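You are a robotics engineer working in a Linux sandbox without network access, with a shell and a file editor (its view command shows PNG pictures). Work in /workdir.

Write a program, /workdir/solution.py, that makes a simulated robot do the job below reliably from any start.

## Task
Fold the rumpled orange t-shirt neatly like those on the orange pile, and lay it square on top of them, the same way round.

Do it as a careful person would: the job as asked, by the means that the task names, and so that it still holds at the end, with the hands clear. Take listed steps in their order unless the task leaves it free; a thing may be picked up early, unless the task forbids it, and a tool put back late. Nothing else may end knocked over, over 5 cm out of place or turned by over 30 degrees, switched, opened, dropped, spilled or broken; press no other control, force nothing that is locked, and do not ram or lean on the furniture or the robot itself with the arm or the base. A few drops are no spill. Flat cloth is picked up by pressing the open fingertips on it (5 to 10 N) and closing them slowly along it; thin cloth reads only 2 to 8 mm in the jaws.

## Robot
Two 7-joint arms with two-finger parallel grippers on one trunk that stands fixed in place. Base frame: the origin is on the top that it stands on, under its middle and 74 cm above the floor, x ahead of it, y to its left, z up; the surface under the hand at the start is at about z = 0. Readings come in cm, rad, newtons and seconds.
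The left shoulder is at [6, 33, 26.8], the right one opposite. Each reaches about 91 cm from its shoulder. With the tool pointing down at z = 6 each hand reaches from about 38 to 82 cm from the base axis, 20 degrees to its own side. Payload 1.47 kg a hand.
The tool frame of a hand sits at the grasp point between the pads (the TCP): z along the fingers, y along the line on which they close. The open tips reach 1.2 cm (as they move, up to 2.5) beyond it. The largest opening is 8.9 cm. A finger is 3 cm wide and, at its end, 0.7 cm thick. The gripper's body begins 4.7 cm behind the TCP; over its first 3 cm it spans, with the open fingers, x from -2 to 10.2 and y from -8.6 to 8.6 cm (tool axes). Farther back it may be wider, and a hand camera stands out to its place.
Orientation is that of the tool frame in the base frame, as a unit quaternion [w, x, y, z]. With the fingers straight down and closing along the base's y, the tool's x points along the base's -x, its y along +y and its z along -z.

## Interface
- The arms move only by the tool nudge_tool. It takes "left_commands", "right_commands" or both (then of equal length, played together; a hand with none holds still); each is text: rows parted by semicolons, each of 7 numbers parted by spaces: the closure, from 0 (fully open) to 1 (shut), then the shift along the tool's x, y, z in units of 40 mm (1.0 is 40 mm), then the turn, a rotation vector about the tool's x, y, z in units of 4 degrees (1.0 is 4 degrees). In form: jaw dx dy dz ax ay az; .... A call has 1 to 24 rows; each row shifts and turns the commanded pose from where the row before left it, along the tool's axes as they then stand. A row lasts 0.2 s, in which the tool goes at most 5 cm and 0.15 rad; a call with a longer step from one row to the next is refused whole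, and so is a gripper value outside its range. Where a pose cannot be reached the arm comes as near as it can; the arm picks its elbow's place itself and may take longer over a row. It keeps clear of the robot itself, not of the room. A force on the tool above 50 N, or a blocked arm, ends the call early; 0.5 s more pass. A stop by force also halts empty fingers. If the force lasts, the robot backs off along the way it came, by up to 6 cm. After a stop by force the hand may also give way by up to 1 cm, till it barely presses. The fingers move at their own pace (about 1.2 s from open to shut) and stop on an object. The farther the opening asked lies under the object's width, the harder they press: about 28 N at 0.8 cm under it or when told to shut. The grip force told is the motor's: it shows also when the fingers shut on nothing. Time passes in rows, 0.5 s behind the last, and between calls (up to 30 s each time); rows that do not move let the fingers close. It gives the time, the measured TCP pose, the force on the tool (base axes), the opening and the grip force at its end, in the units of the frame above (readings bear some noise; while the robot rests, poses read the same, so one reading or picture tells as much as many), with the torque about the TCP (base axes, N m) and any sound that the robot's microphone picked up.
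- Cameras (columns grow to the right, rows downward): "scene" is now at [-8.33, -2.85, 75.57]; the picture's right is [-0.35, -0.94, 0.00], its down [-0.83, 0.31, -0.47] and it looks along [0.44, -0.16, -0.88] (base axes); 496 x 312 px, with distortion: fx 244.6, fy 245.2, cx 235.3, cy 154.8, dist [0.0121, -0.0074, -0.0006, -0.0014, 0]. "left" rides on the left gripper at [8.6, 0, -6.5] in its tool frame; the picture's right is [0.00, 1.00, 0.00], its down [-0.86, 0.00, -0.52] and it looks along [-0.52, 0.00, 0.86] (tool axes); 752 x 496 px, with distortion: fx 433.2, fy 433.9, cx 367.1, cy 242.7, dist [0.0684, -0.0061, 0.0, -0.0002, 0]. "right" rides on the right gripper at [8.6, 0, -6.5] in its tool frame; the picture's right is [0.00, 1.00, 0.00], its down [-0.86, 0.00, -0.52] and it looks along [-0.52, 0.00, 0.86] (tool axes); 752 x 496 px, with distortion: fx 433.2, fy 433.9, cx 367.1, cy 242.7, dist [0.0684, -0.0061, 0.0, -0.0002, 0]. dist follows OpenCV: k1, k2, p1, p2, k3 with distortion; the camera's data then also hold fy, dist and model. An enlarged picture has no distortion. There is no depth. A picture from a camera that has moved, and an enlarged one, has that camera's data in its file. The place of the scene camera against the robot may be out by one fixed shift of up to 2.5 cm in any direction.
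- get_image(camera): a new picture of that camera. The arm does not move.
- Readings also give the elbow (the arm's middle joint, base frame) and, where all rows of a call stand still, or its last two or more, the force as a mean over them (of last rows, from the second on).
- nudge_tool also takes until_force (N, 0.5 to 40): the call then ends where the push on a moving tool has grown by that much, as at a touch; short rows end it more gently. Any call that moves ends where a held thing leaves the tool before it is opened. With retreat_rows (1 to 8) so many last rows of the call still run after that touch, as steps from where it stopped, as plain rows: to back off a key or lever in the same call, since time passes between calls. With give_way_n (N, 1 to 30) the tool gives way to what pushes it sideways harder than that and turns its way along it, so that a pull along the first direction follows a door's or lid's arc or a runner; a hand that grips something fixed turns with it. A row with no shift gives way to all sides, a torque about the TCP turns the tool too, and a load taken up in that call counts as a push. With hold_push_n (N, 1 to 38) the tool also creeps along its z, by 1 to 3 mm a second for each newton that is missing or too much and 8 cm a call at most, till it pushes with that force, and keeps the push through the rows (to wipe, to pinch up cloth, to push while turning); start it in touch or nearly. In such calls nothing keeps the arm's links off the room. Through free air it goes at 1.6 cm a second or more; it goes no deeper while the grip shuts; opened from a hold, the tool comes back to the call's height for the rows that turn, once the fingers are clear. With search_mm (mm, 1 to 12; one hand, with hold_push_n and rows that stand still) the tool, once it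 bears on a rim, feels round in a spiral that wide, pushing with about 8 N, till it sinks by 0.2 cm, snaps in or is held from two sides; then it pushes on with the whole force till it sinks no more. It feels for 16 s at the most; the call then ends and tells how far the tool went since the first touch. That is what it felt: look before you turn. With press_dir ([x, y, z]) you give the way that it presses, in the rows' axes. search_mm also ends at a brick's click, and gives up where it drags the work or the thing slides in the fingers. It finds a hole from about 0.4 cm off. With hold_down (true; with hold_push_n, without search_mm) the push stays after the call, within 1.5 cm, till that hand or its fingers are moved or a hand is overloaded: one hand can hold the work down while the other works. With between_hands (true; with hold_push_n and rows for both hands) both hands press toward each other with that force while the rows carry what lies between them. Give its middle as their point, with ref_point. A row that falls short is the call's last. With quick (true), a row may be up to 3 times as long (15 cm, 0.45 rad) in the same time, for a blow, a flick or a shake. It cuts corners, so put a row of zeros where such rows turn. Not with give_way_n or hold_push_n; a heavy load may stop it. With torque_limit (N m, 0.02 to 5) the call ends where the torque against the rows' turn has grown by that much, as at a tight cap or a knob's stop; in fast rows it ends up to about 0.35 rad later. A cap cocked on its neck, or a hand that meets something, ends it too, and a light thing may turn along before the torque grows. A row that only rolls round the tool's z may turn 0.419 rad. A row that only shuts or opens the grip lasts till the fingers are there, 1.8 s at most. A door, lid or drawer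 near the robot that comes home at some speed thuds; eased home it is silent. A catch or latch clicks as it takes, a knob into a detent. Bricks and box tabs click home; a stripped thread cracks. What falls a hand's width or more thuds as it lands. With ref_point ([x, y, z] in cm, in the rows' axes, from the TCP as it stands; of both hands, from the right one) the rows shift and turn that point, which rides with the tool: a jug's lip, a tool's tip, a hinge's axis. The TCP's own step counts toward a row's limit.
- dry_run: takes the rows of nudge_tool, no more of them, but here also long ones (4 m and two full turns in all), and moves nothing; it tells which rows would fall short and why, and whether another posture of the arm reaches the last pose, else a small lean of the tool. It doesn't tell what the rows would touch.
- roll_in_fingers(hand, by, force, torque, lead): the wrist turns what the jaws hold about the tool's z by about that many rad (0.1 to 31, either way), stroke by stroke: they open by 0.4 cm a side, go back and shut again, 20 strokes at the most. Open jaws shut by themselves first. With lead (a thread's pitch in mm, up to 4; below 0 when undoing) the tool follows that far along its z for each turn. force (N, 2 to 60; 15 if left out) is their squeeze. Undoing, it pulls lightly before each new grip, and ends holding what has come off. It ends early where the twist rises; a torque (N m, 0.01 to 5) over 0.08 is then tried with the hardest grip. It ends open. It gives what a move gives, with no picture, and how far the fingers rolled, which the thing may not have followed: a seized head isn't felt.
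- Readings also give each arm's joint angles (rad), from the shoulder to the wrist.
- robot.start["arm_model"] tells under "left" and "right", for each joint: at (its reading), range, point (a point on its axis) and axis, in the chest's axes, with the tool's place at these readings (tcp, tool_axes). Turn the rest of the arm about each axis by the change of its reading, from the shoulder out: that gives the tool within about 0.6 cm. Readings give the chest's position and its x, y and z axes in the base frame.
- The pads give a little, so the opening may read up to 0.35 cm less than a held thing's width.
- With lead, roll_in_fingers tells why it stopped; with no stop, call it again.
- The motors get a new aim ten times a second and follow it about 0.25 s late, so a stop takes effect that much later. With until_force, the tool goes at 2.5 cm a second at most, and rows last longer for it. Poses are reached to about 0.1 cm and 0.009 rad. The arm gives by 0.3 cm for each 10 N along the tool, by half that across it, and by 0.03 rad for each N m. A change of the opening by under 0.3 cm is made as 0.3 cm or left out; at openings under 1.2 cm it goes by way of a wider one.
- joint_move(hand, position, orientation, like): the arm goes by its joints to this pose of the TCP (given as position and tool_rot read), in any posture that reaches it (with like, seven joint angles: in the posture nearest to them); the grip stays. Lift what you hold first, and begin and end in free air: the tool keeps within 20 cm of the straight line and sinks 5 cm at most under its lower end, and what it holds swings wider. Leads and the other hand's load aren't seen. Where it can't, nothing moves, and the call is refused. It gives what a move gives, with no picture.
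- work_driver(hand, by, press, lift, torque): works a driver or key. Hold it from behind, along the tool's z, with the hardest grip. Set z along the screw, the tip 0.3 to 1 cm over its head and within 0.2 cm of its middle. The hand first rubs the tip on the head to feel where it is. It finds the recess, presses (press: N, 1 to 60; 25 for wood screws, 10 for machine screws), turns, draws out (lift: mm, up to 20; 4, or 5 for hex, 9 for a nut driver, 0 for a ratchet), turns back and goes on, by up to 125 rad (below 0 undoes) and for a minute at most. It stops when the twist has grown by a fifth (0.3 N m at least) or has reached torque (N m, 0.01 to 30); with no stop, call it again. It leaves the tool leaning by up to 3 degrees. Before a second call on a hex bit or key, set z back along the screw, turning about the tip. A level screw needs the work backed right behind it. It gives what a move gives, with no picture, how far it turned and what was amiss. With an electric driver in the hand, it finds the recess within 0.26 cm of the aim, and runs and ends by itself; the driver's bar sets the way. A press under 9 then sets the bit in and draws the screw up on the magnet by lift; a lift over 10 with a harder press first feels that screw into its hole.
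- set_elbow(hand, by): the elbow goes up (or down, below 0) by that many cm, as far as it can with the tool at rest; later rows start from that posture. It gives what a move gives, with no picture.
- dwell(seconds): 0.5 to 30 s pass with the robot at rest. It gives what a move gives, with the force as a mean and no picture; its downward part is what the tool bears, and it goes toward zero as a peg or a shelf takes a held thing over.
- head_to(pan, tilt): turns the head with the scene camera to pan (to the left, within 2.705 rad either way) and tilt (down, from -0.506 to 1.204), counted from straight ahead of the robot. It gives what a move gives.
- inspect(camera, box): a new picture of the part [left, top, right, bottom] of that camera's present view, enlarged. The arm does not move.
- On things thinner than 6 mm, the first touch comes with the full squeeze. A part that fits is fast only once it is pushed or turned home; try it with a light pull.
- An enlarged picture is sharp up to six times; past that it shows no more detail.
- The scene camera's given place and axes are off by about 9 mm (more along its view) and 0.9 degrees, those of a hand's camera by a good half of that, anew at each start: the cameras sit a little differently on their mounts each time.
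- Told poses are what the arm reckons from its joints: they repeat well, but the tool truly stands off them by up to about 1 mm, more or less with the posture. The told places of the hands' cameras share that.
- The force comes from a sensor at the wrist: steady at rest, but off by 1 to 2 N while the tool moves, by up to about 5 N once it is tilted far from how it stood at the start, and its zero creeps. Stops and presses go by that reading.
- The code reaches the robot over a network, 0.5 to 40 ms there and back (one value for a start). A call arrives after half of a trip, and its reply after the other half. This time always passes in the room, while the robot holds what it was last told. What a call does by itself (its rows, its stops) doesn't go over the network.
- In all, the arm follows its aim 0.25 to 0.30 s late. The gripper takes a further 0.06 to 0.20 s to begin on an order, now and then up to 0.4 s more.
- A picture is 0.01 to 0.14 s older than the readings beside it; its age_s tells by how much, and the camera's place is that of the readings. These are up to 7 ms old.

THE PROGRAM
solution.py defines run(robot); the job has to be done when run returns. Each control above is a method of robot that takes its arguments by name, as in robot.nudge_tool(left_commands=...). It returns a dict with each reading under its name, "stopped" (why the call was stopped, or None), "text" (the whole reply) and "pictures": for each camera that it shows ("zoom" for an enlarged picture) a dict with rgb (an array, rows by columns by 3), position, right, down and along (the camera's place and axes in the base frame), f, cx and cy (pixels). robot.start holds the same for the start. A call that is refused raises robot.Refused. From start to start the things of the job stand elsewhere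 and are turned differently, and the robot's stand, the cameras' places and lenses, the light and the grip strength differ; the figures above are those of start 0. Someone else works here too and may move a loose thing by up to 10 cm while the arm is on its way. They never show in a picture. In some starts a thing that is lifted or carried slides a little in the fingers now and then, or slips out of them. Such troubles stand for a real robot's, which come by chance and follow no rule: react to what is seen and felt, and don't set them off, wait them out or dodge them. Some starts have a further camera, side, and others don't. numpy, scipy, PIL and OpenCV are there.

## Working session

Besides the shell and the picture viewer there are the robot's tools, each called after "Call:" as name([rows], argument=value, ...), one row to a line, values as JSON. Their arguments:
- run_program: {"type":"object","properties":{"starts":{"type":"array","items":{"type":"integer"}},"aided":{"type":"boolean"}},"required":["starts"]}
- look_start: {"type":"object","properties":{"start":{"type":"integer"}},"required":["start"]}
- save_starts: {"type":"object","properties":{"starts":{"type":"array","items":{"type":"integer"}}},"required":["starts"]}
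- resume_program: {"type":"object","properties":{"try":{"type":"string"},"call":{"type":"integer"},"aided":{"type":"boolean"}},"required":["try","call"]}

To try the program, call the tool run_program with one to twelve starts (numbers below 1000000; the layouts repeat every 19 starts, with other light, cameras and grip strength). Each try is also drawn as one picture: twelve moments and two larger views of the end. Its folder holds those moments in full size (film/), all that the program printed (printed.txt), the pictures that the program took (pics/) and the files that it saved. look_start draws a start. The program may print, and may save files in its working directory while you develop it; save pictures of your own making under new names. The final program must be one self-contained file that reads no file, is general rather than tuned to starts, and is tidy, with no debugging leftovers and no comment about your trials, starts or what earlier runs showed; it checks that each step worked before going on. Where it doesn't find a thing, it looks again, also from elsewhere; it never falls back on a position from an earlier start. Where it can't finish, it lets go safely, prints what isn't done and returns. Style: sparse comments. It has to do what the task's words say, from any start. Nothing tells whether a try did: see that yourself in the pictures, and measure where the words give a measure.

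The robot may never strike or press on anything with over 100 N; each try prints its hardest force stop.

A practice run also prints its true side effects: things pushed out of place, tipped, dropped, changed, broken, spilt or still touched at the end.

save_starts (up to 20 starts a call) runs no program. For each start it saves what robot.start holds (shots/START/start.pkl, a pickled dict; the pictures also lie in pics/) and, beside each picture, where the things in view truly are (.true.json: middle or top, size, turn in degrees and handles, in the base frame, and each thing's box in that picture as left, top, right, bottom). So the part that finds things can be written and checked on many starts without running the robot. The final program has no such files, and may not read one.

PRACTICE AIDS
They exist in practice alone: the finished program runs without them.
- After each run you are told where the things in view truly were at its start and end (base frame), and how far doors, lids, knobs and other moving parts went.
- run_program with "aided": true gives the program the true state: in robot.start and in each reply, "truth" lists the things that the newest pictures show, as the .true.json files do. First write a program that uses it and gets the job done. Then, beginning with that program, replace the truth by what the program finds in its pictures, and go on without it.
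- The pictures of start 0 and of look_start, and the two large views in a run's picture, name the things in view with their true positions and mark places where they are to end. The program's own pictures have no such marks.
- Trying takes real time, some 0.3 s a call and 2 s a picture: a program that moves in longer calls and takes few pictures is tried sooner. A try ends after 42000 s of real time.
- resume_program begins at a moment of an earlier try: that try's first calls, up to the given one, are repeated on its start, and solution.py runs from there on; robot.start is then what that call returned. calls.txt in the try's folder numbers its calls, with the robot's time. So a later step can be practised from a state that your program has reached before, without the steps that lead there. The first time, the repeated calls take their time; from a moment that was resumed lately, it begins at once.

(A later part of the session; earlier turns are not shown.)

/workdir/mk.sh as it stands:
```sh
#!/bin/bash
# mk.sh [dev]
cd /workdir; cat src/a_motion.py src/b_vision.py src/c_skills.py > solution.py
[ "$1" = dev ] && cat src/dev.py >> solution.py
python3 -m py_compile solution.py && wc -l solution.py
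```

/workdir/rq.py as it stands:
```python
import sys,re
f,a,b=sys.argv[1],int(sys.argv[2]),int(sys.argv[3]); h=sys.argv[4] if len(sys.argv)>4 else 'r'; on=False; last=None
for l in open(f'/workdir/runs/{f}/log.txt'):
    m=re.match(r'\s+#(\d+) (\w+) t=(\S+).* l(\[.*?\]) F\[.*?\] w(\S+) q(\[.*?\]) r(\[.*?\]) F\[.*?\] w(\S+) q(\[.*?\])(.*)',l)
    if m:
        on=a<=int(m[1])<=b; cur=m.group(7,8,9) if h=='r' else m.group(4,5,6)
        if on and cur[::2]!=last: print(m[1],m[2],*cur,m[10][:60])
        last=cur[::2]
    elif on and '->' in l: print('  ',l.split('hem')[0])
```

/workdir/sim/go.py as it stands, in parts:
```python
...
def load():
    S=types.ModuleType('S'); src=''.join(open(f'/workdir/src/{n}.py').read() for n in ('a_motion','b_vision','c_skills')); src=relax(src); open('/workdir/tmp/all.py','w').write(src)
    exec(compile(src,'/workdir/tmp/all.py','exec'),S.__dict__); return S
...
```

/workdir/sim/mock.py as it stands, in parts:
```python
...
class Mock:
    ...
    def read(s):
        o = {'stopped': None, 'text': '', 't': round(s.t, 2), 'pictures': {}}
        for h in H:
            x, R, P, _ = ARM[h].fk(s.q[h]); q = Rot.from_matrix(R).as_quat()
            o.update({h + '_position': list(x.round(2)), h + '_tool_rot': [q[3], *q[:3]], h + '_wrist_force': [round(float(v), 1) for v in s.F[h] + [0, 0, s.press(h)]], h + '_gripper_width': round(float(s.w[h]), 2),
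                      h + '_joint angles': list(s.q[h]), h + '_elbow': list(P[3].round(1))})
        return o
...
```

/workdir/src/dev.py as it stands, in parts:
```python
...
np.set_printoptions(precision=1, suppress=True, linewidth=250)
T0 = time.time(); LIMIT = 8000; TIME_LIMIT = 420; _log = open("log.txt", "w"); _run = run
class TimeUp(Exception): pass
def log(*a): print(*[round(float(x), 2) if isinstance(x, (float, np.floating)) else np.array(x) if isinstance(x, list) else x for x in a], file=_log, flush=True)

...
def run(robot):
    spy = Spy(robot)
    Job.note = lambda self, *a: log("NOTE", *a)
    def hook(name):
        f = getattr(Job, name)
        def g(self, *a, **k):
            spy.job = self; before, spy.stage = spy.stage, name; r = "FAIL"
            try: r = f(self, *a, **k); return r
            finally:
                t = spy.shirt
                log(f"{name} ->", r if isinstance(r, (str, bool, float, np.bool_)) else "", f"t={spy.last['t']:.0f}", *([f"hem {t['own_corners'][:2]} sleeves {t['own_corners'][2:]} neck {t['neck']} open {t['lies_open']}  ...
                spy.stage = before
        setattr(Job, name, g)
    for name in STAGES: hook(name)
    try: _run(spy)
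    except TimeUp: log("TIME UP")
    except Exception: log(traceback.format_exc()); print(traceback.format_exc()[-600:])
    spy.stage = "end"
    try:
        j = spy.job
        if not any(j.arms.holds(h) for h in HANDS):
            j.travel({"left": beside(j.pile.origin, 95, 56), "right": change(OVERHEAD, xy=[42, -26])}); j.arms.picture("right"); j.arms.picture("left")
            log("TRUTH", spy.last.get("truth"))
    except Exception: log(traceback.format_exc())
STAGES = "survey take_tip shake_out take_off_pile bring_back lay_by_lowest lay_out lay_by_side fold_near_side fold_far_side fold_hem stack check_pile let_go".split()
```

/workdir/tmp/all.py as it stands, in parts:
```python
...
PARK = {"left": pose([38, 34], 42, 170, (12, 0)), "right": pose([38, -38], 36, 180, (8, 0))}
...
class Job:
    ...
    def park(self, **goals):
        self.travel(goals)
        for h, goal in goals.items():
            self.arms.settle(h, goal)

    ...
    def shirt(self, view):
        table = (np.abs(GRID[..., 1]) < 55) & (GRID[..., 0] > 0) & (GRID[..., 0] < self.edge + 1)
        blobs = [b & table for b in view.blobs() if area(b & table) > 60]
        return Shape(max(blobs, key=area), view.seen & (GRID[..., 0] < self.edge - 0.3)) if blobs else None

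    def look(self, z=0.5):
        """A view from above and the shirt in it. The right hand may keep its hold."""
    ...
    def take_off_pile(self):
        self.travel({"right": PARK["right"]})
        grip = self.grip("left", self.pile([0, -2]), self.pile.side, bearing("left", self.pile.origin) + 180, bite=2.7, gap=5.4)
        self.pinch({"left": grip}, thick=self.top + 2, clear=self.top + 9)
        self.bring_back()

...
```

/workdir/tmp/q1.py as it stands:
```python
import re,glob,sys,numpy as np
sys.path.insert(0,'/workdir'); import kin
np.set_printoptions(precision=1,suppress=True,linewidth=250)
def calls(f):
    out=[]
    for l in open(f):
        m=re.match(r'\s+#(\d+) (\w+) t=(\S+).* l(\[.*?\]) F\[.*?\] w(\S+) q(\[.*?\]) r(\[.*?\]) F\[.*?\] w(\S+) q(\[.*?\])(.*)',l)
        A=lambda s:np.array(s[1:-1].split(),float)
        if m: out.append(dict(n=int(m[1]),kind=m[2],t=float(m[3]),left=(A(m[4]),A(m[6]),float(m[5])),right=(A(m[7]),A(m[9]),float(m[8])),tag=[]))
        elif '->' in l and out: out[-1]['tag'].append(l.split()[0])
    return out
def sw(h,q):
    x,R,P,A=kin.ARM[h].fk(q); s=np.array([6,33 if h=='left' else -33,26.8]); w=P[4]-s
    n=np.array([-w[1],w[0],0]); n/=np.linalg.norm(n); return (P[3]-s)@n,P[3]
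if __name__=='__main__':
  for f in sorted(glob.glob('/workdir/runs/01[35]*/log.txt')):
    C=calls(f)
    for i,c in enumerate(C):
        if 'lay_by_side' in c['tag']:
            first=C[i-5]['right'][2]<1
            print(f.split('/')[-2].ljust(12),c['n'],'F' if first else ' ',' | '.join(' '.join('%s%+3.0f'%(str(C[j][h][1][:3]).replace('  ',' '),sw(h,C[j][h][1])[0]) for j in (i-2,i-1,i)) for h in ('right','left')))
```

```bash
cd /workdir; python3 - <<'EOF'
s=open('src/dev.py').read()
a='''            log("TRUTH", spy.last.get("truth"))
'''
b=a+'''            if EXTRA and spy.shirt and spy.shirt["top_z"] > 7.5 and time.time() - T0 < 5500:
                j.park(**PARK); j.take_off_pile(); spy.stage = "end"; j.look(); log("TRUTH2", spy.last.get("truth"))
'''
assert a in s
s=s.replace(a,b).replace('TIME_LIMIT = 420;','TIME_LIMIT = 420; EXTRA = True;')
open('src/dev.py','w').write(s)
EOF
./mk.sh dev; rm -rf tmp/src_v6; cp -r src tmp/src_v6
```

```text
1104 solution.py
```

Call:
run_program(starts=[20,25,27,29,30,32], aided=true)

```text
start 20: the program ran to its end; ended at 312 s after 164 calls; force stops 0; side effects: none; picture: runs/017_start20/film.png
truly, at the start (base frame, cm): orange t-shirt middle [28.0, -10.4, 2.6], its own corners (two of the hem, then the upper outer ends) [[26.2, -10.0, 0.1], [30.4, -15.2, 0.1], [33.1, -18.5, 0.5], [20.5, -4.1, 0.1]], the middle of its top edge [29.7, -21.8, 0.1], 24% lying open; folded orange t-shirt middle [30.0, 30.6, 5.2], turned 118.0 degrees; folded orange t-shirt middle [29.4, 31.5, 3.1], turned 119.0 degrees; grey plug middle [30.0, -54.9, 0.6], turned 0.0 degrees; blue plug middle [38.6, -55.9, 0.5], turned 0.0 degrees; green plug middle [47.1, -53.7, 0.5], turned 0.0 degrees; folded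 orange t-shirt middle [29.1, 30.7, 1.0], turned 117.0 degrees
truly, at the end (base frame, cm): orange t-shirt middle [29.6, -17.9, 2.0], its own corners (two of the hem, then the upper outer ends) [[41.8, -12.4, 0.1], [43.1, -5.9, 0.2], [19.5, -19.7, 2.4], [23.0, -18.6, 1.9]], the middle of its top edge [16.2, -17.1, 0.7], 28% lying open; folded orange t-shirt middle [30.9, 30.0, 5.2], turned 119.0 degrees; folded orange t-shirt middle [30.3, 30.9, 3.1], turned 120.0 degrees; folded orange t-shirt middle [30.1, 30.1, 1.0], turned 117.0 degrees

start 25: the program ran to its end; ended at 294 s after 207 calls; force stops 0; side effects: none; picture: runs/017_start25/film.png
truly, at the start (base frame, cm): orange t-shirt middle [41.5, -6.3, 2.6], its own corners (two of the hem, then the upper outer ends) [[39.8, -5.6, 0.1], [43.0, -11.4, 0.1], [45.1, -15.1, 0.5], [35.1, 1.3, 0.1]], the middle of its top edge [41.2, -17.8, 0.1], 24% lying open; folded orange t-shirt middle [41.6, 32.7, 5.2], turned 88.0 degrees; folded orange t-shirt middle [41.2, 33.5, 3.1], turned 89.0 degrees; folded orange t-shirt middle [40.7, 33.2, 1.0], turned 86.0 degrees
truly, at the end (base frame, cm): orange t-shirt middle [29.7, -17.8, 1.8], its own corners (two of the hem, then the upper outer ends) [[40.9, -12.0, 0.2], [38.0, -7.6, 0.2], [20.6, -22.0, 0.8], [23.5, -16.2, 0.8]], the middle of its top edge [16.8, -13.5, 0.9], 29% lying open; folded orange t-shirt middle [42.1, 32.7, 5.2], turned 89.0 degrees; folded orange t-shirt middle [41.7, 33.4, 3.1], turned 90.0 degrees; folded orange t-shirt middle [41.2, 33.0, 1.0], turned 87.0 degrees

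start 27: the program ran to its end; ended at 220 s after 126 calls; force stops 0; side effects: none; picture: runs/017_start27/film.png
truly, at the start (base frame, cm): orange t-shirt middle [34.1, -6.3, 2.6], its own corners (two of the hem, then the upper outer ends) [[32.2, -6.5, 0.1], [37.7, -10.3, 0.1], [41.1, -12.7, 0.5], [25.0, -2.3, 0.1]], the middle of its top edge [38.8, -16.8, 0.1], 24% lying open; folded orange t-shirt middle [37.0, 38.8, 5.2], turned 106.0 degrees; folded orange t-shirt middle [36.4, 39.2, 3.1], turned 107.0 degrees; folded orange t-shirt middle [36.0, 38.2, 1.0], turned 104.0 degrees; grey plug middle [35.0, -49.9, 0.6], turned 0.0 degrees; green plug middle [52.1, -48.7, 0.5], turned 0.0 degrees; blue plug middle [43.6, -50.9, 0.5], turned 0.0 degrees
truly, at the end (base frame, cm): orange t-shirt middle [30.2, -18.8, 2.0], its own corners (two of the hem, then the upper outer ends) [[41.6, -11.3, 0.2], [44.7, -9.5, 0.5], [22.1, -21.2, 1.9], [21.8, -17.6, 2.4]], the middle of its top edge [16.8, -18.1, 0.2], 25% lying open; folded orange t-shirt middle [37.4, 38.6, 5.2], turned 105.0 degrees; folded orange t-shirt middle [36.8, 39.0, 3.1], turned 106.0 degrees; folded orange t-shirt middle [36.4, 38.1, 1.0], turned 104.0 degrees

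start 29: the program ran to its end; ended at 250 s after 134 calls; force stops 0; side effects: none; picture: runs/017_start29/film.png
truly, at the start (base frame, cm): orange t-shirt middle [32.9, 2.6, 2.6], its own corners (two of the hem, then the upper outer ends) [[31.3, 3.7, 0.1], [33.2, -2.7, 0.1], [34.5, -6.7, 0.5], [28.3, 11.4, 0.1]], the middle of its top edge [30.1, -8.5, 0.1], 24% lying open; folded orange t-shirt middle [29.3, 31.0, 5.2], turned 111.0 degrees; folded orange t-shirt middle [28.4, 30.8, 1.0], turned 110.0 degrees; green plug middle [52.1, -48.7, 0.5], turned 0.0 degrees
truly, at the end (base frame, cm): orange t-shirt middle [30.5, -18.5, 2.1], its own corners (two of the hem, then the upper outer ends) [[39.9, -10.0, 0.2], [38.3, -7.7, 1.1], [20.1, -21.1, 1.3], [23.3, -17.9, 1.5]], the middle of its top edge [14.5, -18.5, 1.4], 25% lying open; folded orange t-shirt middle [29.7, 30.9, 5.2], turned 111.0 degrees; folded orange t-shirt middle [29.1, 31.7, 3.1], turned 113.0 degrees; folded orange t-shirt middle [28.8, 30.7, 1.0], turned 110.0 degrees

start 30: the program ran to its end; ended at 269 s after 199 calls; force stops 0; side effects: none; picture: runs/017_start30/film.png
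truly, at the start (base frame, cm): orange t-shirt middle [30.6, -7.1, 2.6], its own corners (two of the hem, then the upper outer ends) [[28.7, -6.7, 0.1], [32.9, -11.9, 0.1], [35.5, -15.2, 0.5], [23.0, -0.7, 0.1]], the middle of its top edge [32.1, -18.5, 0.1], 24% lying open; folded orange t-shirt middle [47.4, 26.6, 5.2], turned 89.0 degrees; folded orange t-shirt middle [46.9, 27.2, 3.1], turned 90.0 degrees; folded orange t-shirt middle [46.5, 26.8, 1.0], turned 88.0 degrees; grey plug middle [35.0, -49.9, 0.6], turned 0.0 degrees; blue plug middle [43.6, -50.9, 0.5], turned 0.0 degrees; green plug middle [52.1, -48.7, 0.5], turned 0.0 degrees
truly, at the end (base frame, cm): orange t-shirt middle [29.4, -18.9, 1.9], its own corners (two of the hem, then the upper outer ends) [[40.2, -12.0, 0.1], [43.0, -7.4, 0.3], [21.4, -21.5, 1.6], [22.1, -16.5, 1.8]], the middle of its top edge [16.3, -15.3, 0.8], 28% lying open; folded orange t-shirt middle [48.0, 26.4, 5.2], turned 91.0 degrees; folded orange t-shirt middle [47.3, 27.0, 3.1], turned 92.0 degrees

start 32: the program ran to its end; ended at 275 s after 147 calls; force stops 0; side effects: none; picture: runs/017_start32/film.png
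truly, at the start (base frame, cm): orange t-shirt middle [30.8, 1.0, 2.6], its own corners (two of the hem, then the upper outer ends) [[29.0, 1.5, 0.1], [33.0, -3.9, 0.1], [35.5, -7.2, 0.5], [23.5, 7.7, 0.1]], the middle of its top edge [32.0, -10.4, 0.1], 24% lying open; folded orange t-shirt middle [32.1, 26.1, 5.2], turned 74.0 degrees; folded orange t-shirt middle [31.4, 26.6, 1.0], turned 72.0 degrees; grey plug middle [35.0, -49.9, 0.6], turned 0.0 degrees; green plug middle [52.1, -48.7, 0.5], turned 0.0 degrees; blue plug middle [43.6, -50.9, 0.5], turned 0.0 degrees
truly, at the end (base frame, cm): orange t-shirt middle [28.7, -19.1, 1.6], its own corners (two of the hem, then the upper outer ends) [[35.8, -9.4, 0.2], [42.6, -7.7, 1.0], [20.8, -20.5, 1.1], [21.4, -16.2, 1.1]], the middle of its top edge [16.4, -16.2, 0.4], 30% lying open; folded orange t-shirt middle [32.1, 25.8, 5.2], turned 74.0 degrees; folded orange t-shirt middle [32.0, 27.0, 3.1], turned 75.0 degrees; folded orange t-shirt middle [31.4, 26.4, 1.0], turned 72.0 degrees
```

```bash
cd /workdir; for s in 20 25 27 29 30 32; do echo "== $s"; grep -E "NOTE|->|blocked|stopped|REFUSED|Trace|TIME" runs/017_start$s/log.txt | grep -v "lay_by_lowest\|survey" | sed -E 's/ hem \[.*//' | cut -c1-150 | tr '\n' '|' | sed 's/NOTE //g; s/ -> *//g; s/  */ /g'; echo; done; cat zf.py
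```

```text
== 20
take_tipt=32|lay_outt=56|held 0.19 0.59 [33. -0.8] 90 False|shake_outt=73|lay_outt=97|held 0.96 0.35 [] 90 False|take_tipt=119|lay_outt=144|held 0.92 0.24 [] 0 False|lay_by_sidet=164|far side 0.32 0.5 24.59 6|print 53.0|lay_by_sidet=183|far side 0.37 0.18 2.06 5|print 0.0|lay_by_sidet=203|far side 0.11 0.27 31.3 4|print 53.36|lay_by_sidet=223|fold_near_sidet=228|near fold [ 28. -29.3] 86.65 0.15 [-8.6 -9.3] [40.9 43. ] 0.0|fold_far_sidet=242|folded [35.1 -8.4] 88.79 [19.2 43.8] 0.93|NOTE|fold_hemt=261|print [-0.1 -0. ] 0.0 0.92|folded [35. 2.] 92.29 [20.5 23.5] 0.87|stackt=281|print [0.5 1.3] 1.5 0.89|on pile [1.5 1.3] (array([22. , 24.2]), np.float64(0.8666529939552882))|check_pilet=284|bring_backt=310|take_off_pilet=310|
== 25
take_tipt=32|fold_near_sideFAIL t=49|SETBACK a pinch took no cloth|lay_outt=73|held 0.15 0.58 [] 90 False|shake_outt=93|lay_outt=118|held 0.85 0.22 [] 90 False|lay_by_sidet=138|far side 0.24 0.63 26.89 6|print 59.08|lay_by_sidet=157|far side 0.19 0.15 33.42 5|print 0.0|lay_by_sidet=180|far side 0.22 0.16 31.8 5|print 60.8|lay_by_sidet=198|fold_near_sidet=203|near fold [ 33.1 -28.8] 87.33 0.1 [-8.6 -9.1] [42.3 42.7] 0.0|fold_far_sidet=220|folded [34.6 -7.8] 88.85 [18.5 43.4] 0.94|NOTE|fold_hemt=239|print [ 0. -0.] 0.0 0.92|folded [35. 2.3] 88.55 [18.8 23.1] 0.91|stackt=261|print [1.4 1.6] 3.0 0.89|on pile [0.4 1. ] (array([19.2, 24.1]), np.float64(0.9041861779186142))|check_pilet=264| #187 nudge7 t=265.5 r=4524 l[38.8 35.4 45.3] F[-0.9 -2.1 0.3] w8.88 q[-1.5 1.2 2.5 1.8 -0.7 2. 0.1] r[ 39. -33.6 44.8] F[ 0.5 1. -0.1] w|bring_backt=291|take_off_pilet=291|
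== 27
take_tipt=32|lay_outt=55|held 0.81 0.56 [] 90 False|take_tipt=77|lay_outt=99|held 0.9 0.22 [] 0 False|lay_by_sidet=117|far side 0.23 0.1 33.19 6|print 58.96|lay_by_sidet=138|fold_near_sidet=143|near fold [ 34.3 -28.8] 86.66 0.12 [-9.4 -9.9] [42.2 42.8] 0.0|fold_far_sidet=157|folded [35.5 -7.7] 88.18 [19. 43.4] 0.93|NOTE|fold_hemt=173|print [0.1 0. ] 0.0 0.92|folded [35.6 2.5] 86.76 [19.3 22.8] 0.9|stackt=192|print [-0. 0.6] 3.0 0.9|on pile [1. 1.2] (array([19.8, 24. ]), np.float64(0.891181890120447))|check_pilet=195|bring_backt=218|take_off_pilet=218|
== 29
take_tipt=31|lay_outt=57|held 1.04 0.85 [] 90 False|take_tipt=80|lay_outt=102|held 0.69 0.17 [] 0 False|lay_by_sidet=122|far side 0.27 0.28 29.42 6|print 0.0|lay_by_sidet=142|far side 0.17 0.18 32.1 5|print 62.8|lay_by_sidet=162|fold_near_sidet=168|near fold [ 33.4 -28.6] 88.78 0.11 [-8.4 -8.6] [43. 43.] 0.0|fold_far_sidet=182|folded [34.5 -7.2] 90.0 [18.6 43.2] 0.93|NOTE|fold_hemt=198|print [0. 0.1] 0.0 0.92|folded [34.5 3. ] 88.99 [18.8 22.6] 0.91|stackt=218|print [-0.2 0.5] 6.0 0.91|on pile [1.3 1.3] (array([19.9, 23.2]), np.float64(0.886777803344885))|check_pilet=222|bring_backt=248|take_off_pilet=248|
== 30
take_tipt=32|lay_outt=56|held 0.18 0.64 [36.6 -2. ] 90 False|shake_outt=74|lay_outt=97|held 0.65 0.24 [] 90 False|lay_by_sidet=117|far side 0.21 0.56 28.13 6|print 64.48|lay_by_sidet=136|far side 0.26 0.11 32.58 5|print 0.0|lay_by_sidet=156|far side 0.16 0.15 32.6 5|print 66.04|lay_by_sidet=175|fold_near_sidet=180|near fold [ 34.1 -28.4] 88.41 0.09 [-9.9 -9.6] [42.5 43. ] 0.0|fold_far_sidet=193|folded [34.2 -7. ] 87.85 [18.8 43.1] 0.93|NOTE|fold_hemt=211|print [0. 0.] 0.0 0.93|folded [34.5 3.1] 88.18 [18.9 23. ] 0.91|stackt=232|print [0.4 1.6] -1.5 0.91|on pile [1.4 0.8] (array([20.2, 23.9]), np.float64(0.8938514656732994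))|check_pilet=235| #177 nudge7 t=238.0 r=5025 l[41.7 33.1 45.3] F[-0.3 0. 0.4] w8.88 q[-1.3 1.2 2.5 1.7 -0.8 2.1 0.1] r[ 39.5 -33.5 46.6] F[0. 0.1 0.6] w8.8|bring_backt=267|take_off_pilet=267|
== 32
take_tipt=33|lay_outt=56|held 0.65 0.72 [] 90 False|take_tipt=77|lay_outt=100|held 0.84 0.73 [] 0 False|take_tipt=123|lay_outt=145|held 0.4 0.29 [] 90 False|lay_by_sidet=165|far side 0.28 0.11 31.05 6|print 60.2|lay_by_sidet=184|fold_near_sidet=191|near fold [ 35. -30.1] 90.24 0.06 [-9.8 -9.7] [43.2 43.1] 0.0|fold_far_sidet=207|folded [34.6 -8.3] 90.0 [18.8 43.4] 0.94|NOTE|fold_hemt=221|print [0. 0.1] 0.0 0.93|folded [34.4 1.9] 89.2 [19.1 22.5] 0.89|stackt=244|print [-0.5 1.1] 1.5 0.89|on pile [1.3 0.3] (array([21. , 23.6]), np.float64(0.874928898553149))|check_pilet=247|bring_backt=271|take_off_pilet=271|
"""zf.py run starts... : zoom on the folds (after near fold, after far fold, after hem fold, on pile)"""
import sys,glob,pickle,cv2,numpy as np,pk,lib
ims=[]; k=9
for s in sys.argv[2:]:
    fs=sorted(glob.glob(f'/workdir/runs/{sys.argv[1]}_start{s}/v*.pkl'))
    for key,hand,z in (('fold_hem','right',0.9),('stack','right',1.2),('_end','left',8.6)):
        c=[f for f in fs if key in f and pickle.load(open(f,'rb'))['hand']==hand]
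        if not c: continue
        f=c[-1]; d=pickle.load(open(f,'rb')); j=d['job']; pic=lib.remounted(d['pic'],j['mount'][hand])
        t=next((t for t in d.get('truth') or [] if t['name']=='orange t-shirt'),None)
        if key=='_end': o=j['pile'][0]
        else:
            v=lib.View(pic,z,[lib.block(lib.Frame(*j['pile']),j['size']/2+1.3,j['top']+0.3)]); o=lib.GRID[v.blobs()[0]].mean(0)
        w=25 if key=='fold_hem' else 17
        x0,x1,y0,y1=o[0]-17,o[0]+17,o[1]-w,o[1]+w
        im=pk.ortho(pic,x0,x1,y0,y1,k*1.4,z); px=lambda p:(int((y1-p[1])*k*1.4),int((x1-p[0])*k*1.4))
        for x in range(0,80,5):
            for y in range(-70,60,5): cv2.drawMarker(im,px((x,y)),(255,255,255),cv2.MARKER_CROSS,3,1)
        if t:
            for q,c in zip(t['own_corners']+[t['neck']],[(255,0,0),(255,0,0),(0,255,0),(0,255,0),(255,255,0)]): cv2.circle(im,px(q),4,c,1)
        if key=='_end':
            F=lib.Frame(*j['pile']); cv2.polylines(im,[np.array([px(F(j['size']/2*s)) for s in [(1,1),(1,-1),(-1,-1),(-1,1)]])],True,(255,0,255),1)
        cv2.putText(im,f.split('start')[-1][:-4],(4,14),0,0.5,(0,255,255),1); ims.append(im)
rows=[np.hstack(ims[i:i+3]) for i in range(0,len(ims),3)]; W=max(r.shape[1] for r in rows)
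cv2.imwrite('/workdir/tmp/m.png',np.vstack([np.pad(r,((0,0),(0,W-r.shape[1]),(0,0))) for r in rows]))
```

```bash
cd /workdir; sed -i "s/f=c\[-1\]; d=/f=c[0] if key=='_end' else c[-1]; d=/" zf.py; python3 zf.py 017 20 25 27; cp tmp/m.png tmp/m1.png; python3 zf.py 017 29 30 32; cp tmp/m.png tmp/m2.png; for s in 25 30; do grep -E "stopped|blocked" runs/017_start$s/log.txt | cut -c1-420; done; for s in 20 25 27 29 30 32; do grep "^TRUTH " runs/017_start$s/log.txt | cut -c1-900; done
```

```text
   #187 nudge7 t=265.5 r=4524 l[38.8 35.4 45.3] F[-0.9 -2.1  0.3] w8.88 q[-1.5  1.2  2.5  1.8 -0.7  2.   0.1] r[ 39.  -33.6  44.8] F[ 0.5  1.  -0.1] w8.88 q[ 1.1 -0.9 -0.6  2.  -0.6  1.7  0.6] stopped in row 6 (right hand): the arm was blocked (forearm on something outside); the commanded pose is now t
   #177 nudge7 t=238.0 r=5025 l[41.7 33.1 45.3] F[-0.3  0.   0.4] w8.88 q[-1.3  1.2  2.5  1.7 -0.8  2.1  0.1] r[ 39.5 -33.5  46.6] F[0.  0.1 0.6] w8.88 q[ 1.2 -0.8 -0.6  1.9 -0.6  1.7  0.6] stopped in row 6 (right hand): the arm was blocked (forearm on something outside); the commanded pose is now t
TRUTH [{'name': 'orange t-shirt', 'centre': [31.5, 31.5, 7.3], 'corners': [[44.9, 28.8, 7.3], [36.0, 44.4, 7.4], [16.6, 35.4, 5.9], [27.1, 16.8, 7.0]], 'top_z': 9.5, 'own_corners': [[30.2, 18.4, 6.7], [23.1, 33.1, 6.8], [26.3, 25.7, 7.1], [26.3, 31.6, 6.8]], 'lies_open': 0.33, 'neck': [21.0, 24.7, 6.4]}
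TRUTH [{'name': 'orange t-shirt', 'centre': [43.4, 32.8, 7.5], 'corners': [[53.6, 24.4, 7.5], [52.2, 41.7, 8.2], [31.2, 42.1, 5.9], [32.3, 23.8, 6.6]], 'top_z': 9.6, 'own_corners': [[36.7, 28.6, 7.1], [36.9, 36.7, 6.4], [38.2, 27.1, 8.3], [38.9, 36.7, 8.1]], 'lies_open': 0.3, 'neck': [30.9, 33.5, 6.4]}
TRUTH [{'name': 'orange t-shirt', 'centre': [39.3, 39.1, 7.5], 'corners': [[50.3, 33.7, 7.6], [45.8, 51.1, 8.0], [25.9, 45.0, 7.0], [31.7, 26.3, 6.7]], 'top_z': 9.7, 'own_corners': [[34.3, 31.7, 7.0], [30.9, 43.1, 7.0], [36.2, 33.6, 8.6], [33.2, 40.5, 7.4]], 'lies_open': 0.3, 'neck': [27.4, 35.3, 6.4]}
TRUTH [{'name': 'orange t-shirt', 'centre': [31.1, 31.5, 7.5], 'corners': [[43.7, 27.8, 7.5], [36.5, 43.4, 7.5], [16.8, 35.3, 7.3], [26.2, 18.0, 6.3]], 'top_z': 9.4, 'own_corners': [[26.1, 23.3, 6.5], [23.8, 34.2, 7.1], [26.5, 25.0, 8.1], [26.1, 33.2, 7.8]], 'lies_open': 0.29, 'neck': [20.6, 26.2, 6.4]}
TRUTH [{'name': 'orange t-shirt', 'centre': [48.7, 26.1, 7.4], 'corners': [[57.9, 17.2, 7.0], [59.0, 35.6, 7.7], [37.4, 35.7, 6.4], [37.0, 16.9, 6.9]], 'top_z': 9.3, 'own_corners': [[41.6, 19.2, 7.8], [41.3, 30.3, 7.1], [44.5, 21.8, 7.4], [43.0, 29.1, 7.1]], 'lies_open': 0.31, 'neck': [36.3, 26.9, 6.0]}
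TRUTH [{'name': 'orange t-shirt', 'centre': [32.9, 25.9, 7.3], 'corners': [[45.2, 32.0, 7.3], [24.4, 37.8, 8.2], [20.4, 18.6, 6.8], [40.3, 14.9, 7.5]], 'top_z': 9.5, 'own_corners': [[23.9, 25.1, 7.3], [27.3, 34.2, 7.6], [26.5, 24.3, 7.7], [28.4, 30.7, 6.7]], 'lies_open': 0.3, 'neck': [21.3, 28.6, 6.4]}
```

View /workdir/tmp/m1.png

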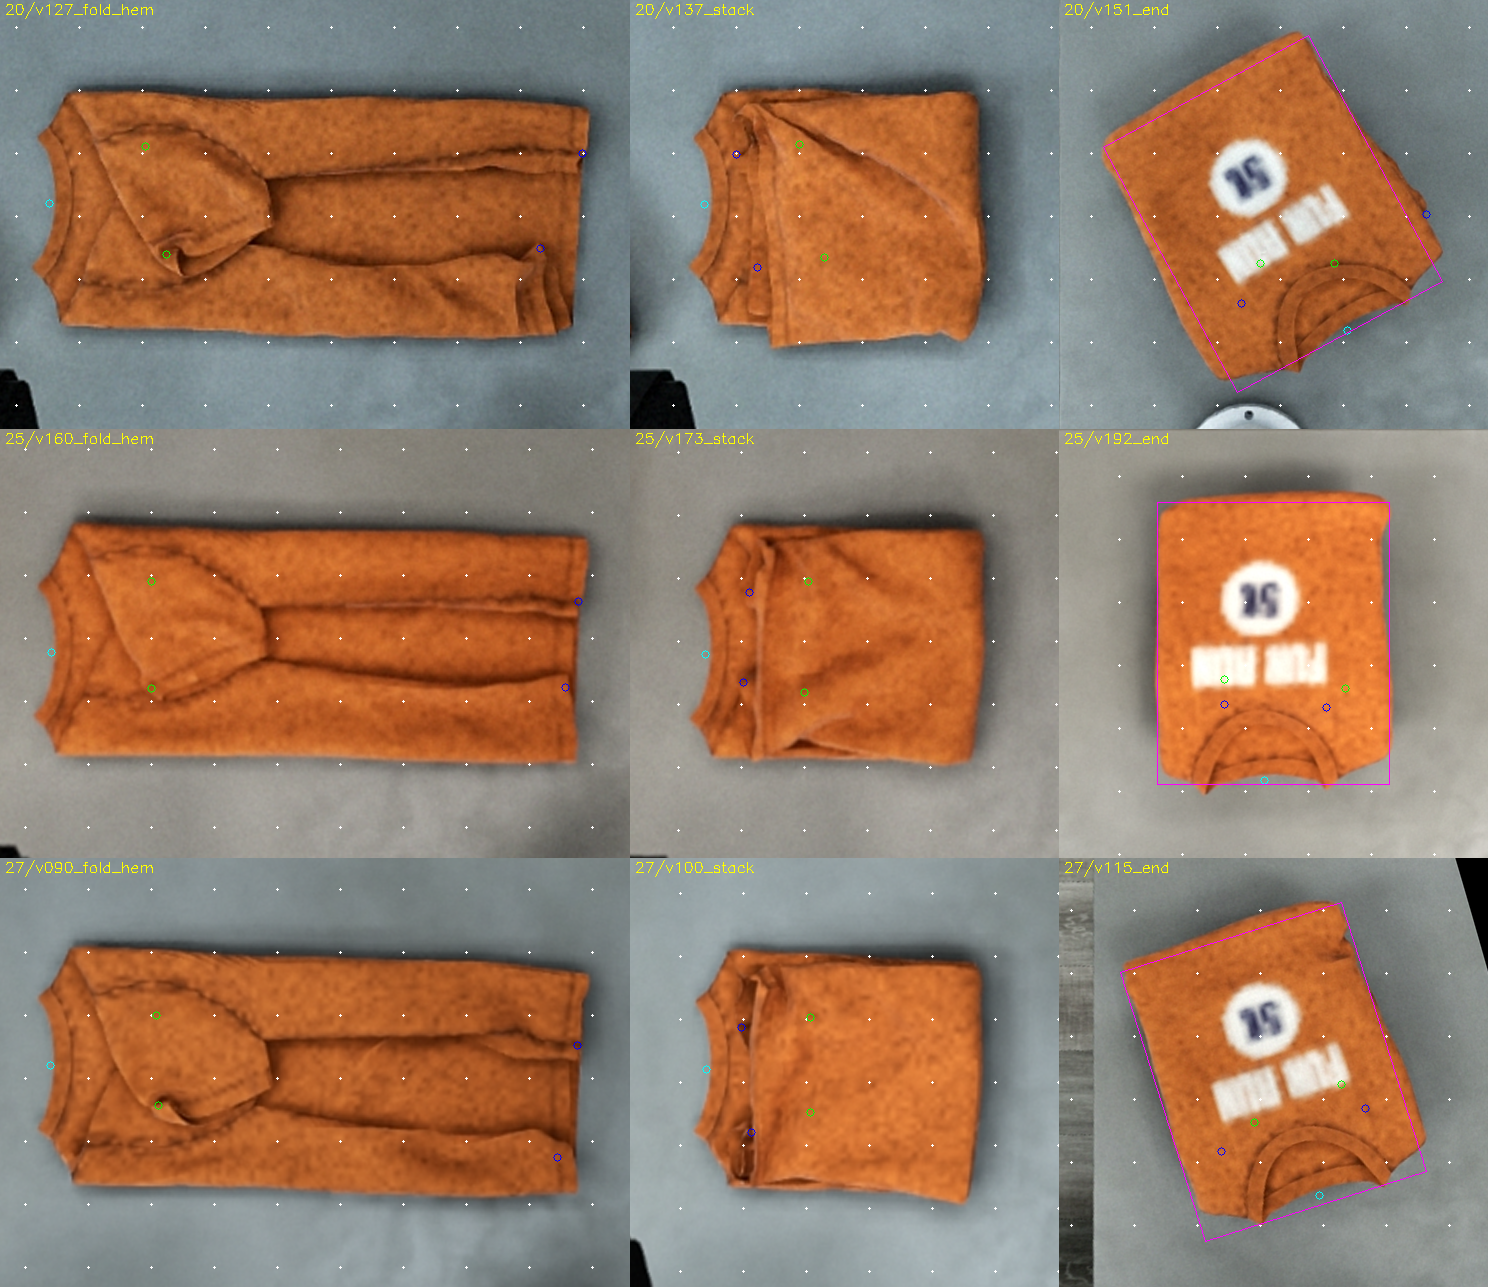

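View /workdir/tmp/m2.png

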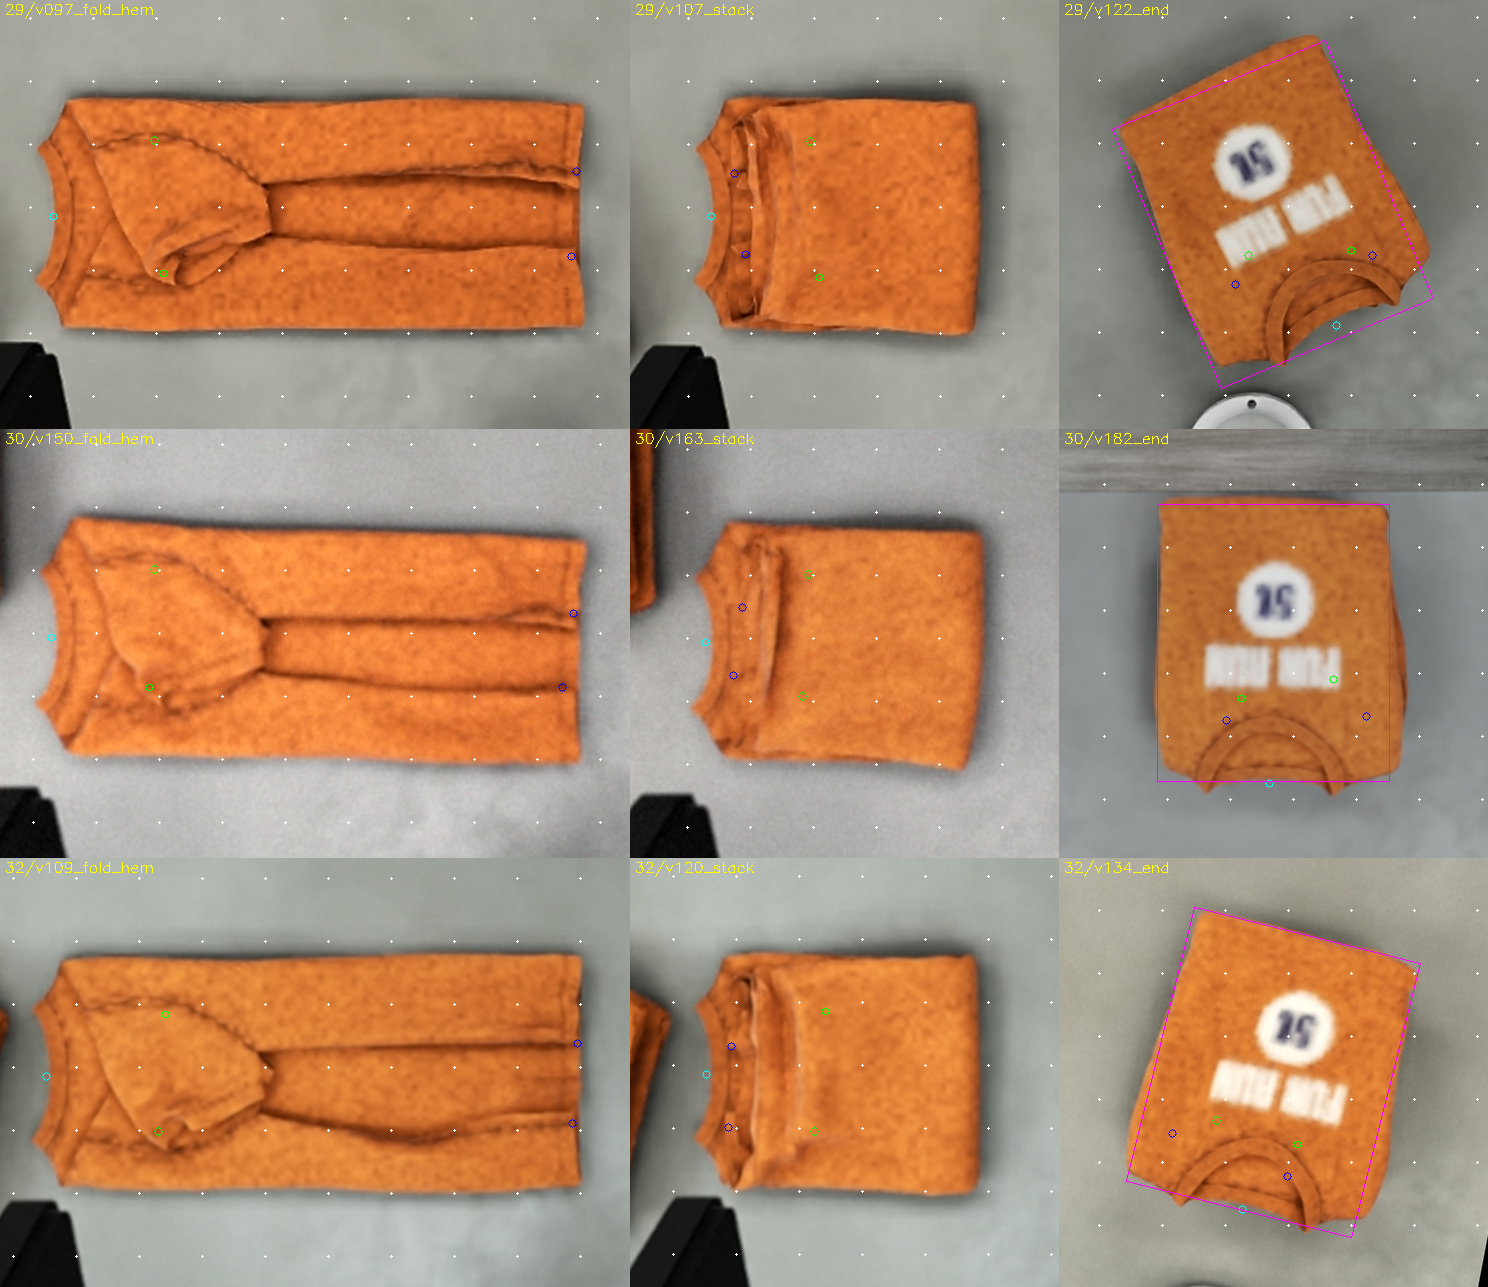

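```bash
cd /workdir/tmp; cat > q4.py <<'EOF'
from q1 import *
for f in sorted(glob.glob('/workdir/runs/%s*/log.txt'%sys.argv[1])):
    C=calls(f); out=[]
    for i,c in enumerate(C):
        nxt=next((d['tag'][0] for d in C[i:] if d['tag']),'end')
        for h,sg in (('right',-1),('left',1)):
            e=sw(h,c[h][1])[1]
            if sg*e[1]>(45 if h=='right' else 50) and not (i and np.abs(c[h][1]-C[i-1][h][1]).max()<0.15): out.append(f"#{c['n']}{h[0]}:{nxt[:10]}{e.round().astype(int).tolist()}".replace(' ',''))
    print(f.split('/')[-2],*out)
EOF
python3 q4.py 017; cd ..; python3 rq.py 017_start25 168 195 r | cut -c1-110;  python3 rq.py 017_start25 168 195 l | cut -c1-110
```

```text
017_start20 #48l:lay_out[-3,51,49] #143l:stack[5,55,47] #144l:stack[6,53,49] #145l:check_pile[-2,52,48] #147r:bring_back[-4,-48,50] #149l:bring_back[-2,52,48]
017_start25 #74l:lay_out[-1,52,49] #179l:stack[17,61,24] #181l:stack[26,55,24] #183l:stack[28,53,31] #185r:check_pile[3,-48,52] #185l:check_pile[16,58,39] #187r:bring_back[-1,-52,48] #187l:bring_back[11,59,41]
017_start27 #97l:stack[-2,52,48] #105l:stack[-11,53,41] #106l:stack[14,59,39] #108l:check_pile[-3,54,46]
017_start29 #104l:stack[-3,54,46] #112l:stack[-11,55,39] #113l:stack[4,61,37] #114l:stack[7,59,41] #115l:check_pile[0,57,44] #117r:bring_back[-4,-48,50]
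017_start30 #62l:lay_out[-3,51,49] #121r:lay_by_sid[-6,-45,51] #169l:stack[20,59,27] #175r:check_pile[3,-48,52] #175l:check_pile[23,54,39] #177r:bring_back[2,-51,50] #177l:bring_back[16,57,41]
017_start32 #47r:take_tip[-5,-46,51] #116r:stack[7,-48,52] #125l:stack[-9,52,44] #128l:check_pile[-1,50,50] #132l:bring_back[-1,50,50]
168 nudge5 [42.  10.  12.3] 3.56 [ 0.9  0.7 -0.1  1.3  0.1  1.5  0.8]  
   fold_
170 nudge7 [ 41.1 -28.1  55. ] 8.88 [ 0.8 -0.6 -0.3  1.7 -0.4  1.6  0.4]  
172 nudge7 [ 40.  -15.1  55.3] 8.88 [ 0.8 -0.4 -0.1  1.6 -0.3  1.6  0.6]  
174 nudge10 [ 42.7 -10.2   6. ] 5.48 [ 0.9  0.3 -0.5  2.3  0.8  0.8 -0.2]  
175 nudge4 [ 42.7 -10.    3.5] 5.48 [ 0.9  0.3 -0.5  2.3  0.8  0.8 -0.2]  
176 nudge2 [ 42.7 -10.1   3.4] 5.52 [ 0.9  0.3 -0.5  2.3  0.8  0.8 -0.2]  
177 nudge5 [43.  -7.3  2.9] 0.76 [ 0.9  0.4 -0.4  2.3  0.9  0.8 -0.2]  
179 nudge15 [30.6 24.9 31.2] 0.64 [ 1.4  0.6 -0.6  1.1  0.7  1.5  2.4]  
181 nudge10 [52.6 24.1  9.2] 0.64 [ 0.8  1.3 -0.4  0.5  1.   1.4  2.1]  
183 nudge5 [54.9 24.1 17. ] 3.64 [ 0.8  1.2 -0.4  0.6  1.   1.4  2.1]  
   stack ->  t=261 
185 nudge9 [ 40.7 -28.   55.2] 8.88 [ 1.2 -0.7 -0.5  1.7 -0.6  1.7  0.6]  
   check_pile ->  t=264 
187 nudge7 [ 39.  -33.6  44.8] 8.88 [ 1.1 -0.9 -0.6  2.  -0.6  1.7  0.6]  stopped in row 6 (right hand): the a
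188 joint1 [ 39.1 -33.8  45.1] 8.88 [ 1.1 -0.9 -0.6  2.  -0.6  1.7  0.6]  
189 joint1 [ 37.7 -38.   38.4] 8.88 [ 0.3 -0.7 -0.3  2.2 -0.2  1.5  0.1]  
190 nudge7 [ 41.1 -25.9  55.2] 8.88 [ 0.4 -0.5 -0.1  1.7 -0.1  1.6  0.3]  
193 nudge7 [ 37.6 -38.   38.4] 8.88 [ 0.3 -0.7 -0.3  2.2 -0.2  1.5  0.1]  
194 nudge3 [ 37.6 -38.   38.5] 8.88 [ 0.3 -0.7 -0.3  2.2 -0.2  1.5  0.1]  
195 nudge7 [ 37.7 -38.   38.4] 8.88 [ 0.3 -0.7 -0.3  2.2 -0.2  1.5  0.1]  
168 nudge5 [27.8 10.1 12.6] 3.6 [ 0.2 -0.6  0.6  2.9  0.7  0.7  0.3]  
   fold_
170 nudge7 [41.5 37.8 46.5] 8.88 [ 0.4 -0.3 -0.6  1.7  0.2  1.8 -1.6]  
172 nudge7 [37.5 34.  44.4] 8.88 [ 0.  -0.6 -0.   2.  -0.   1.5 -0.2]  
174 nudge10 [26.5 -9.3  6. ] 5.56 [ 0.4  0.7  1.   1.9 -0.9  1.3  1.8]  
175 nudge4 [26.7 -9.2  3.5] 5.56 [ 0.5  0.7  0.9  1.9 -0.9  1.3  1.8]  
176 nudge2 [26.7 -9.3  3.4] 5.56 [ 0.5  0.7  0.9  1.9 -0.9  1.3  1.8]  
177 nudge5 [26.6 -6.7  2.9] 0.64 [ 0.4  0.7  0.9  2.  -0.9  1.2  1.8]  
179 nudge15 [30.7 41.  31.6] 0.56 [-1.3  1.8  2.5  2.1 -0.7  2.5 -0.4]  
181 nudge10 [52.9 40.9  9.1] 0.56 [-1.   1.7  1.8  1.4 -1.2  2.2 -1. ]  
183 nudge5 [55.3 40.9 17. ] 3.64 [-0.9  1.5  1.9  1.2 -1.2  2.3 -1. ]  
   stack ->  t=261 
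185 nudge9 [41.3 38.  46.5] 8.88 [-1.3  1.3  2.5  1.6 -0.8  2.2 -0.6]  
   check_pile ->  t=264 
187 nudge7 [38.8 35.4 45.3] 8.88 [-1.5  1.2  2.5  1.8 -0.7  2.   0.1]  stopped in row 6 (right hand): the arm 
188 joint1 [37.5 34.  44.4] 8.88 [-0.1 -0.6  0.   2.   0.   1.5 -0.2]  
190 nudge7 [41.3 38.  46.5] 8.88 [ 0.3 -0.3 -0.6  1.7  0.3  1.8 -1.7]  
193 nudge7 [37.5 34.  44.3] 8.88 [-0.  -0.6  0.   2.   0.   1.5 -0.2]  
195 nudge7 [43.9 32.8 12.2] 5.4 [-0.1 -0.1  0.1  2.5  0.   0.8 -0. ]  
```

View /workdir/runs/017_start25/film.png

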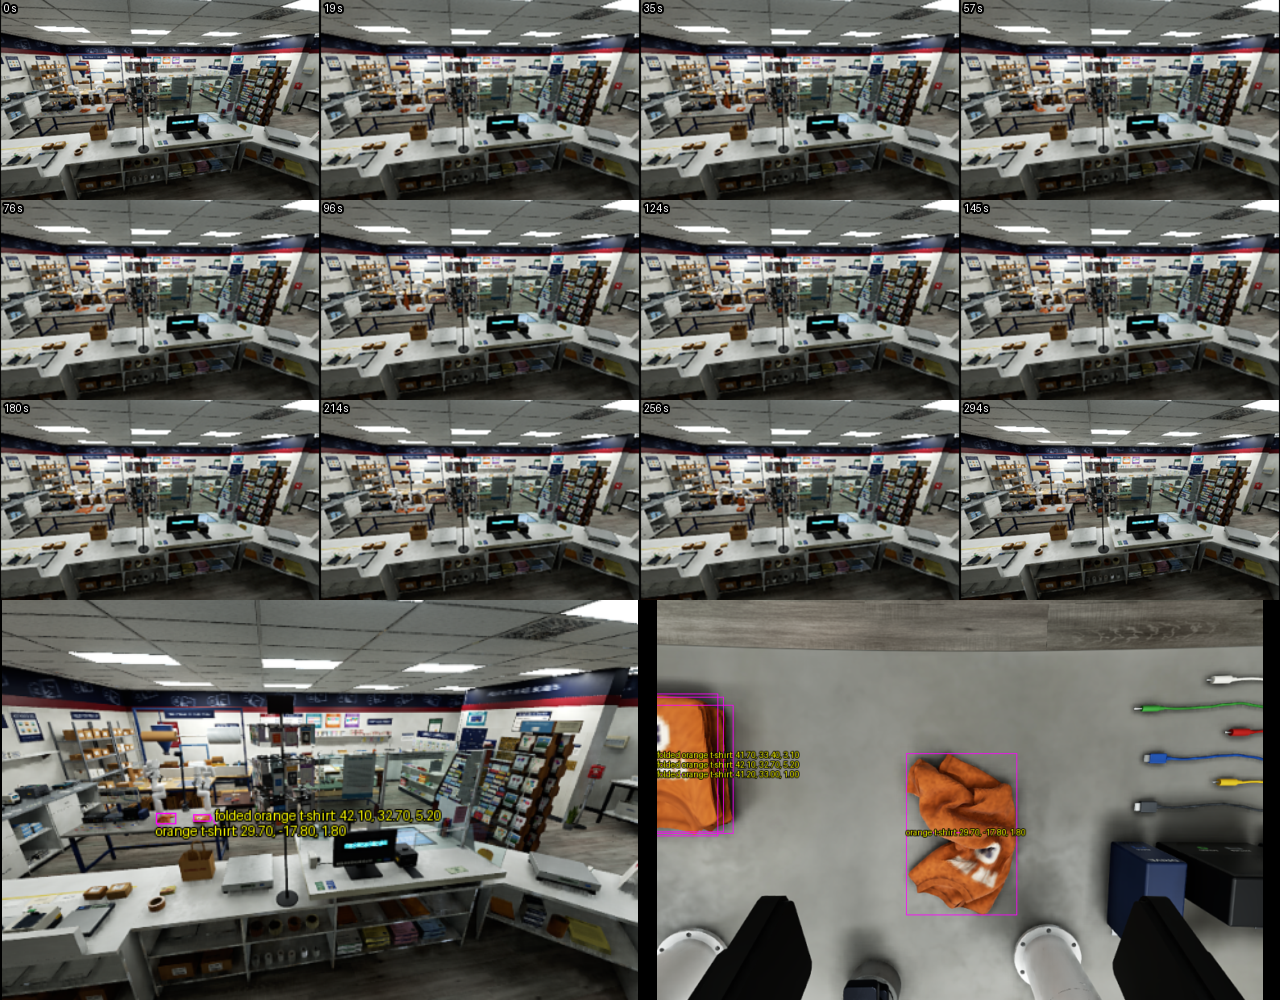

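```bash
cd /workdir; for d in runs/017_* runs/015_*; do echo $d $(ls $d/s*.jpg 2>/dev/null | wc -l); done; python3 - <<'EOF'
import pickle,glob
for f in sorted(glob.glob('/workdir/shots/*/start.pkl'),key=lambda f:int(f.split('/')[-2])):
    d=pickle.load(open(f,'rb'))
    print(f.split('/')[-2],{c:p['position'].round().tolist() if hasattr(p['position'],'round') else p['position'] for c,p in d['pictures'].items() if c in('scene','side')})
EOF
```

```text
runs/017_start20 0
runs/017_start25 62
runs/017_start27 0
runs/017_start29 0
runs/017_start30 57
runs/017_start32 0
runs/015_start18 0
runs/015_start19 0
runs/015_start3 0
runs/015_start33 89
runs/015_start36 0
runs/015_start5 0
0 {'scene': [-8.0, -3.0, 76.0]}
1 {'scene': [322.0, 605.0, 147.0], 'side': [353.0, 145.0, 147.0]}
2 {'scene': [-8.0, -3.0, 76.0]}
3 {'scene': [324.0, 604.0, 127.0], 'side': [-329.0, 76.0, 127.0]}
4 {'scene': [286.0, 663.0, 112.0], 'side': [173.0, 818.0, 127.0]}
5 {'scene': [309.0, 686.0, 123.0], 'side': [159.0, 781.0, 123.0]}
6 {'scene': [-280.0, 673.0, 112.0], 'side': [338.0, 660.0, 119.0]}
7 {'scene': [-7.0, -3.0, 77.0]}
8 {'scene': [280.0, 672.0, 93.0], 'side': [163.0, 827.0, 104.0]}
9 {'scene': [345.0, 118.0, 107.0], 'side': [73.0, 767.0, 107.0]}
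10 {'scene': [-361.0, 133.0, 100.0], 'side': [243.0, 702.0, 100.0]}
11 {'scene': [341.0, 116.0, 109.0], 'side': [-357.0, 129.0, 109.0]}
12 {'scene': [-373.0, 62.0, 102.0], 'side': [-404.0, 577.0, 103.0]}
13 {'scene': [-359.0, 143.0, 125.0], 'side': [334.0, 106.0, 125.0]}
14 {'scene': [341.0, 97.0, 100.0], 'side': [-359.0, 584.0, 92.0]}
15 {'scene': [233.0, 693.0, 155.0], 'side': [-336.0, 594.0, 155.0]}
16 {'scene': [281.0, 695.0, 155.0], 'side': [-417.0, 316.0, 142.0]}
17 {'scene': [282.0, 659.0, 121.0], 'side': [364.0, 749.0, 148.0]}
18 {'scene': [-366.0, 566.0, 124.0], 'side': [63.0, 761.0, 123.0]}
```

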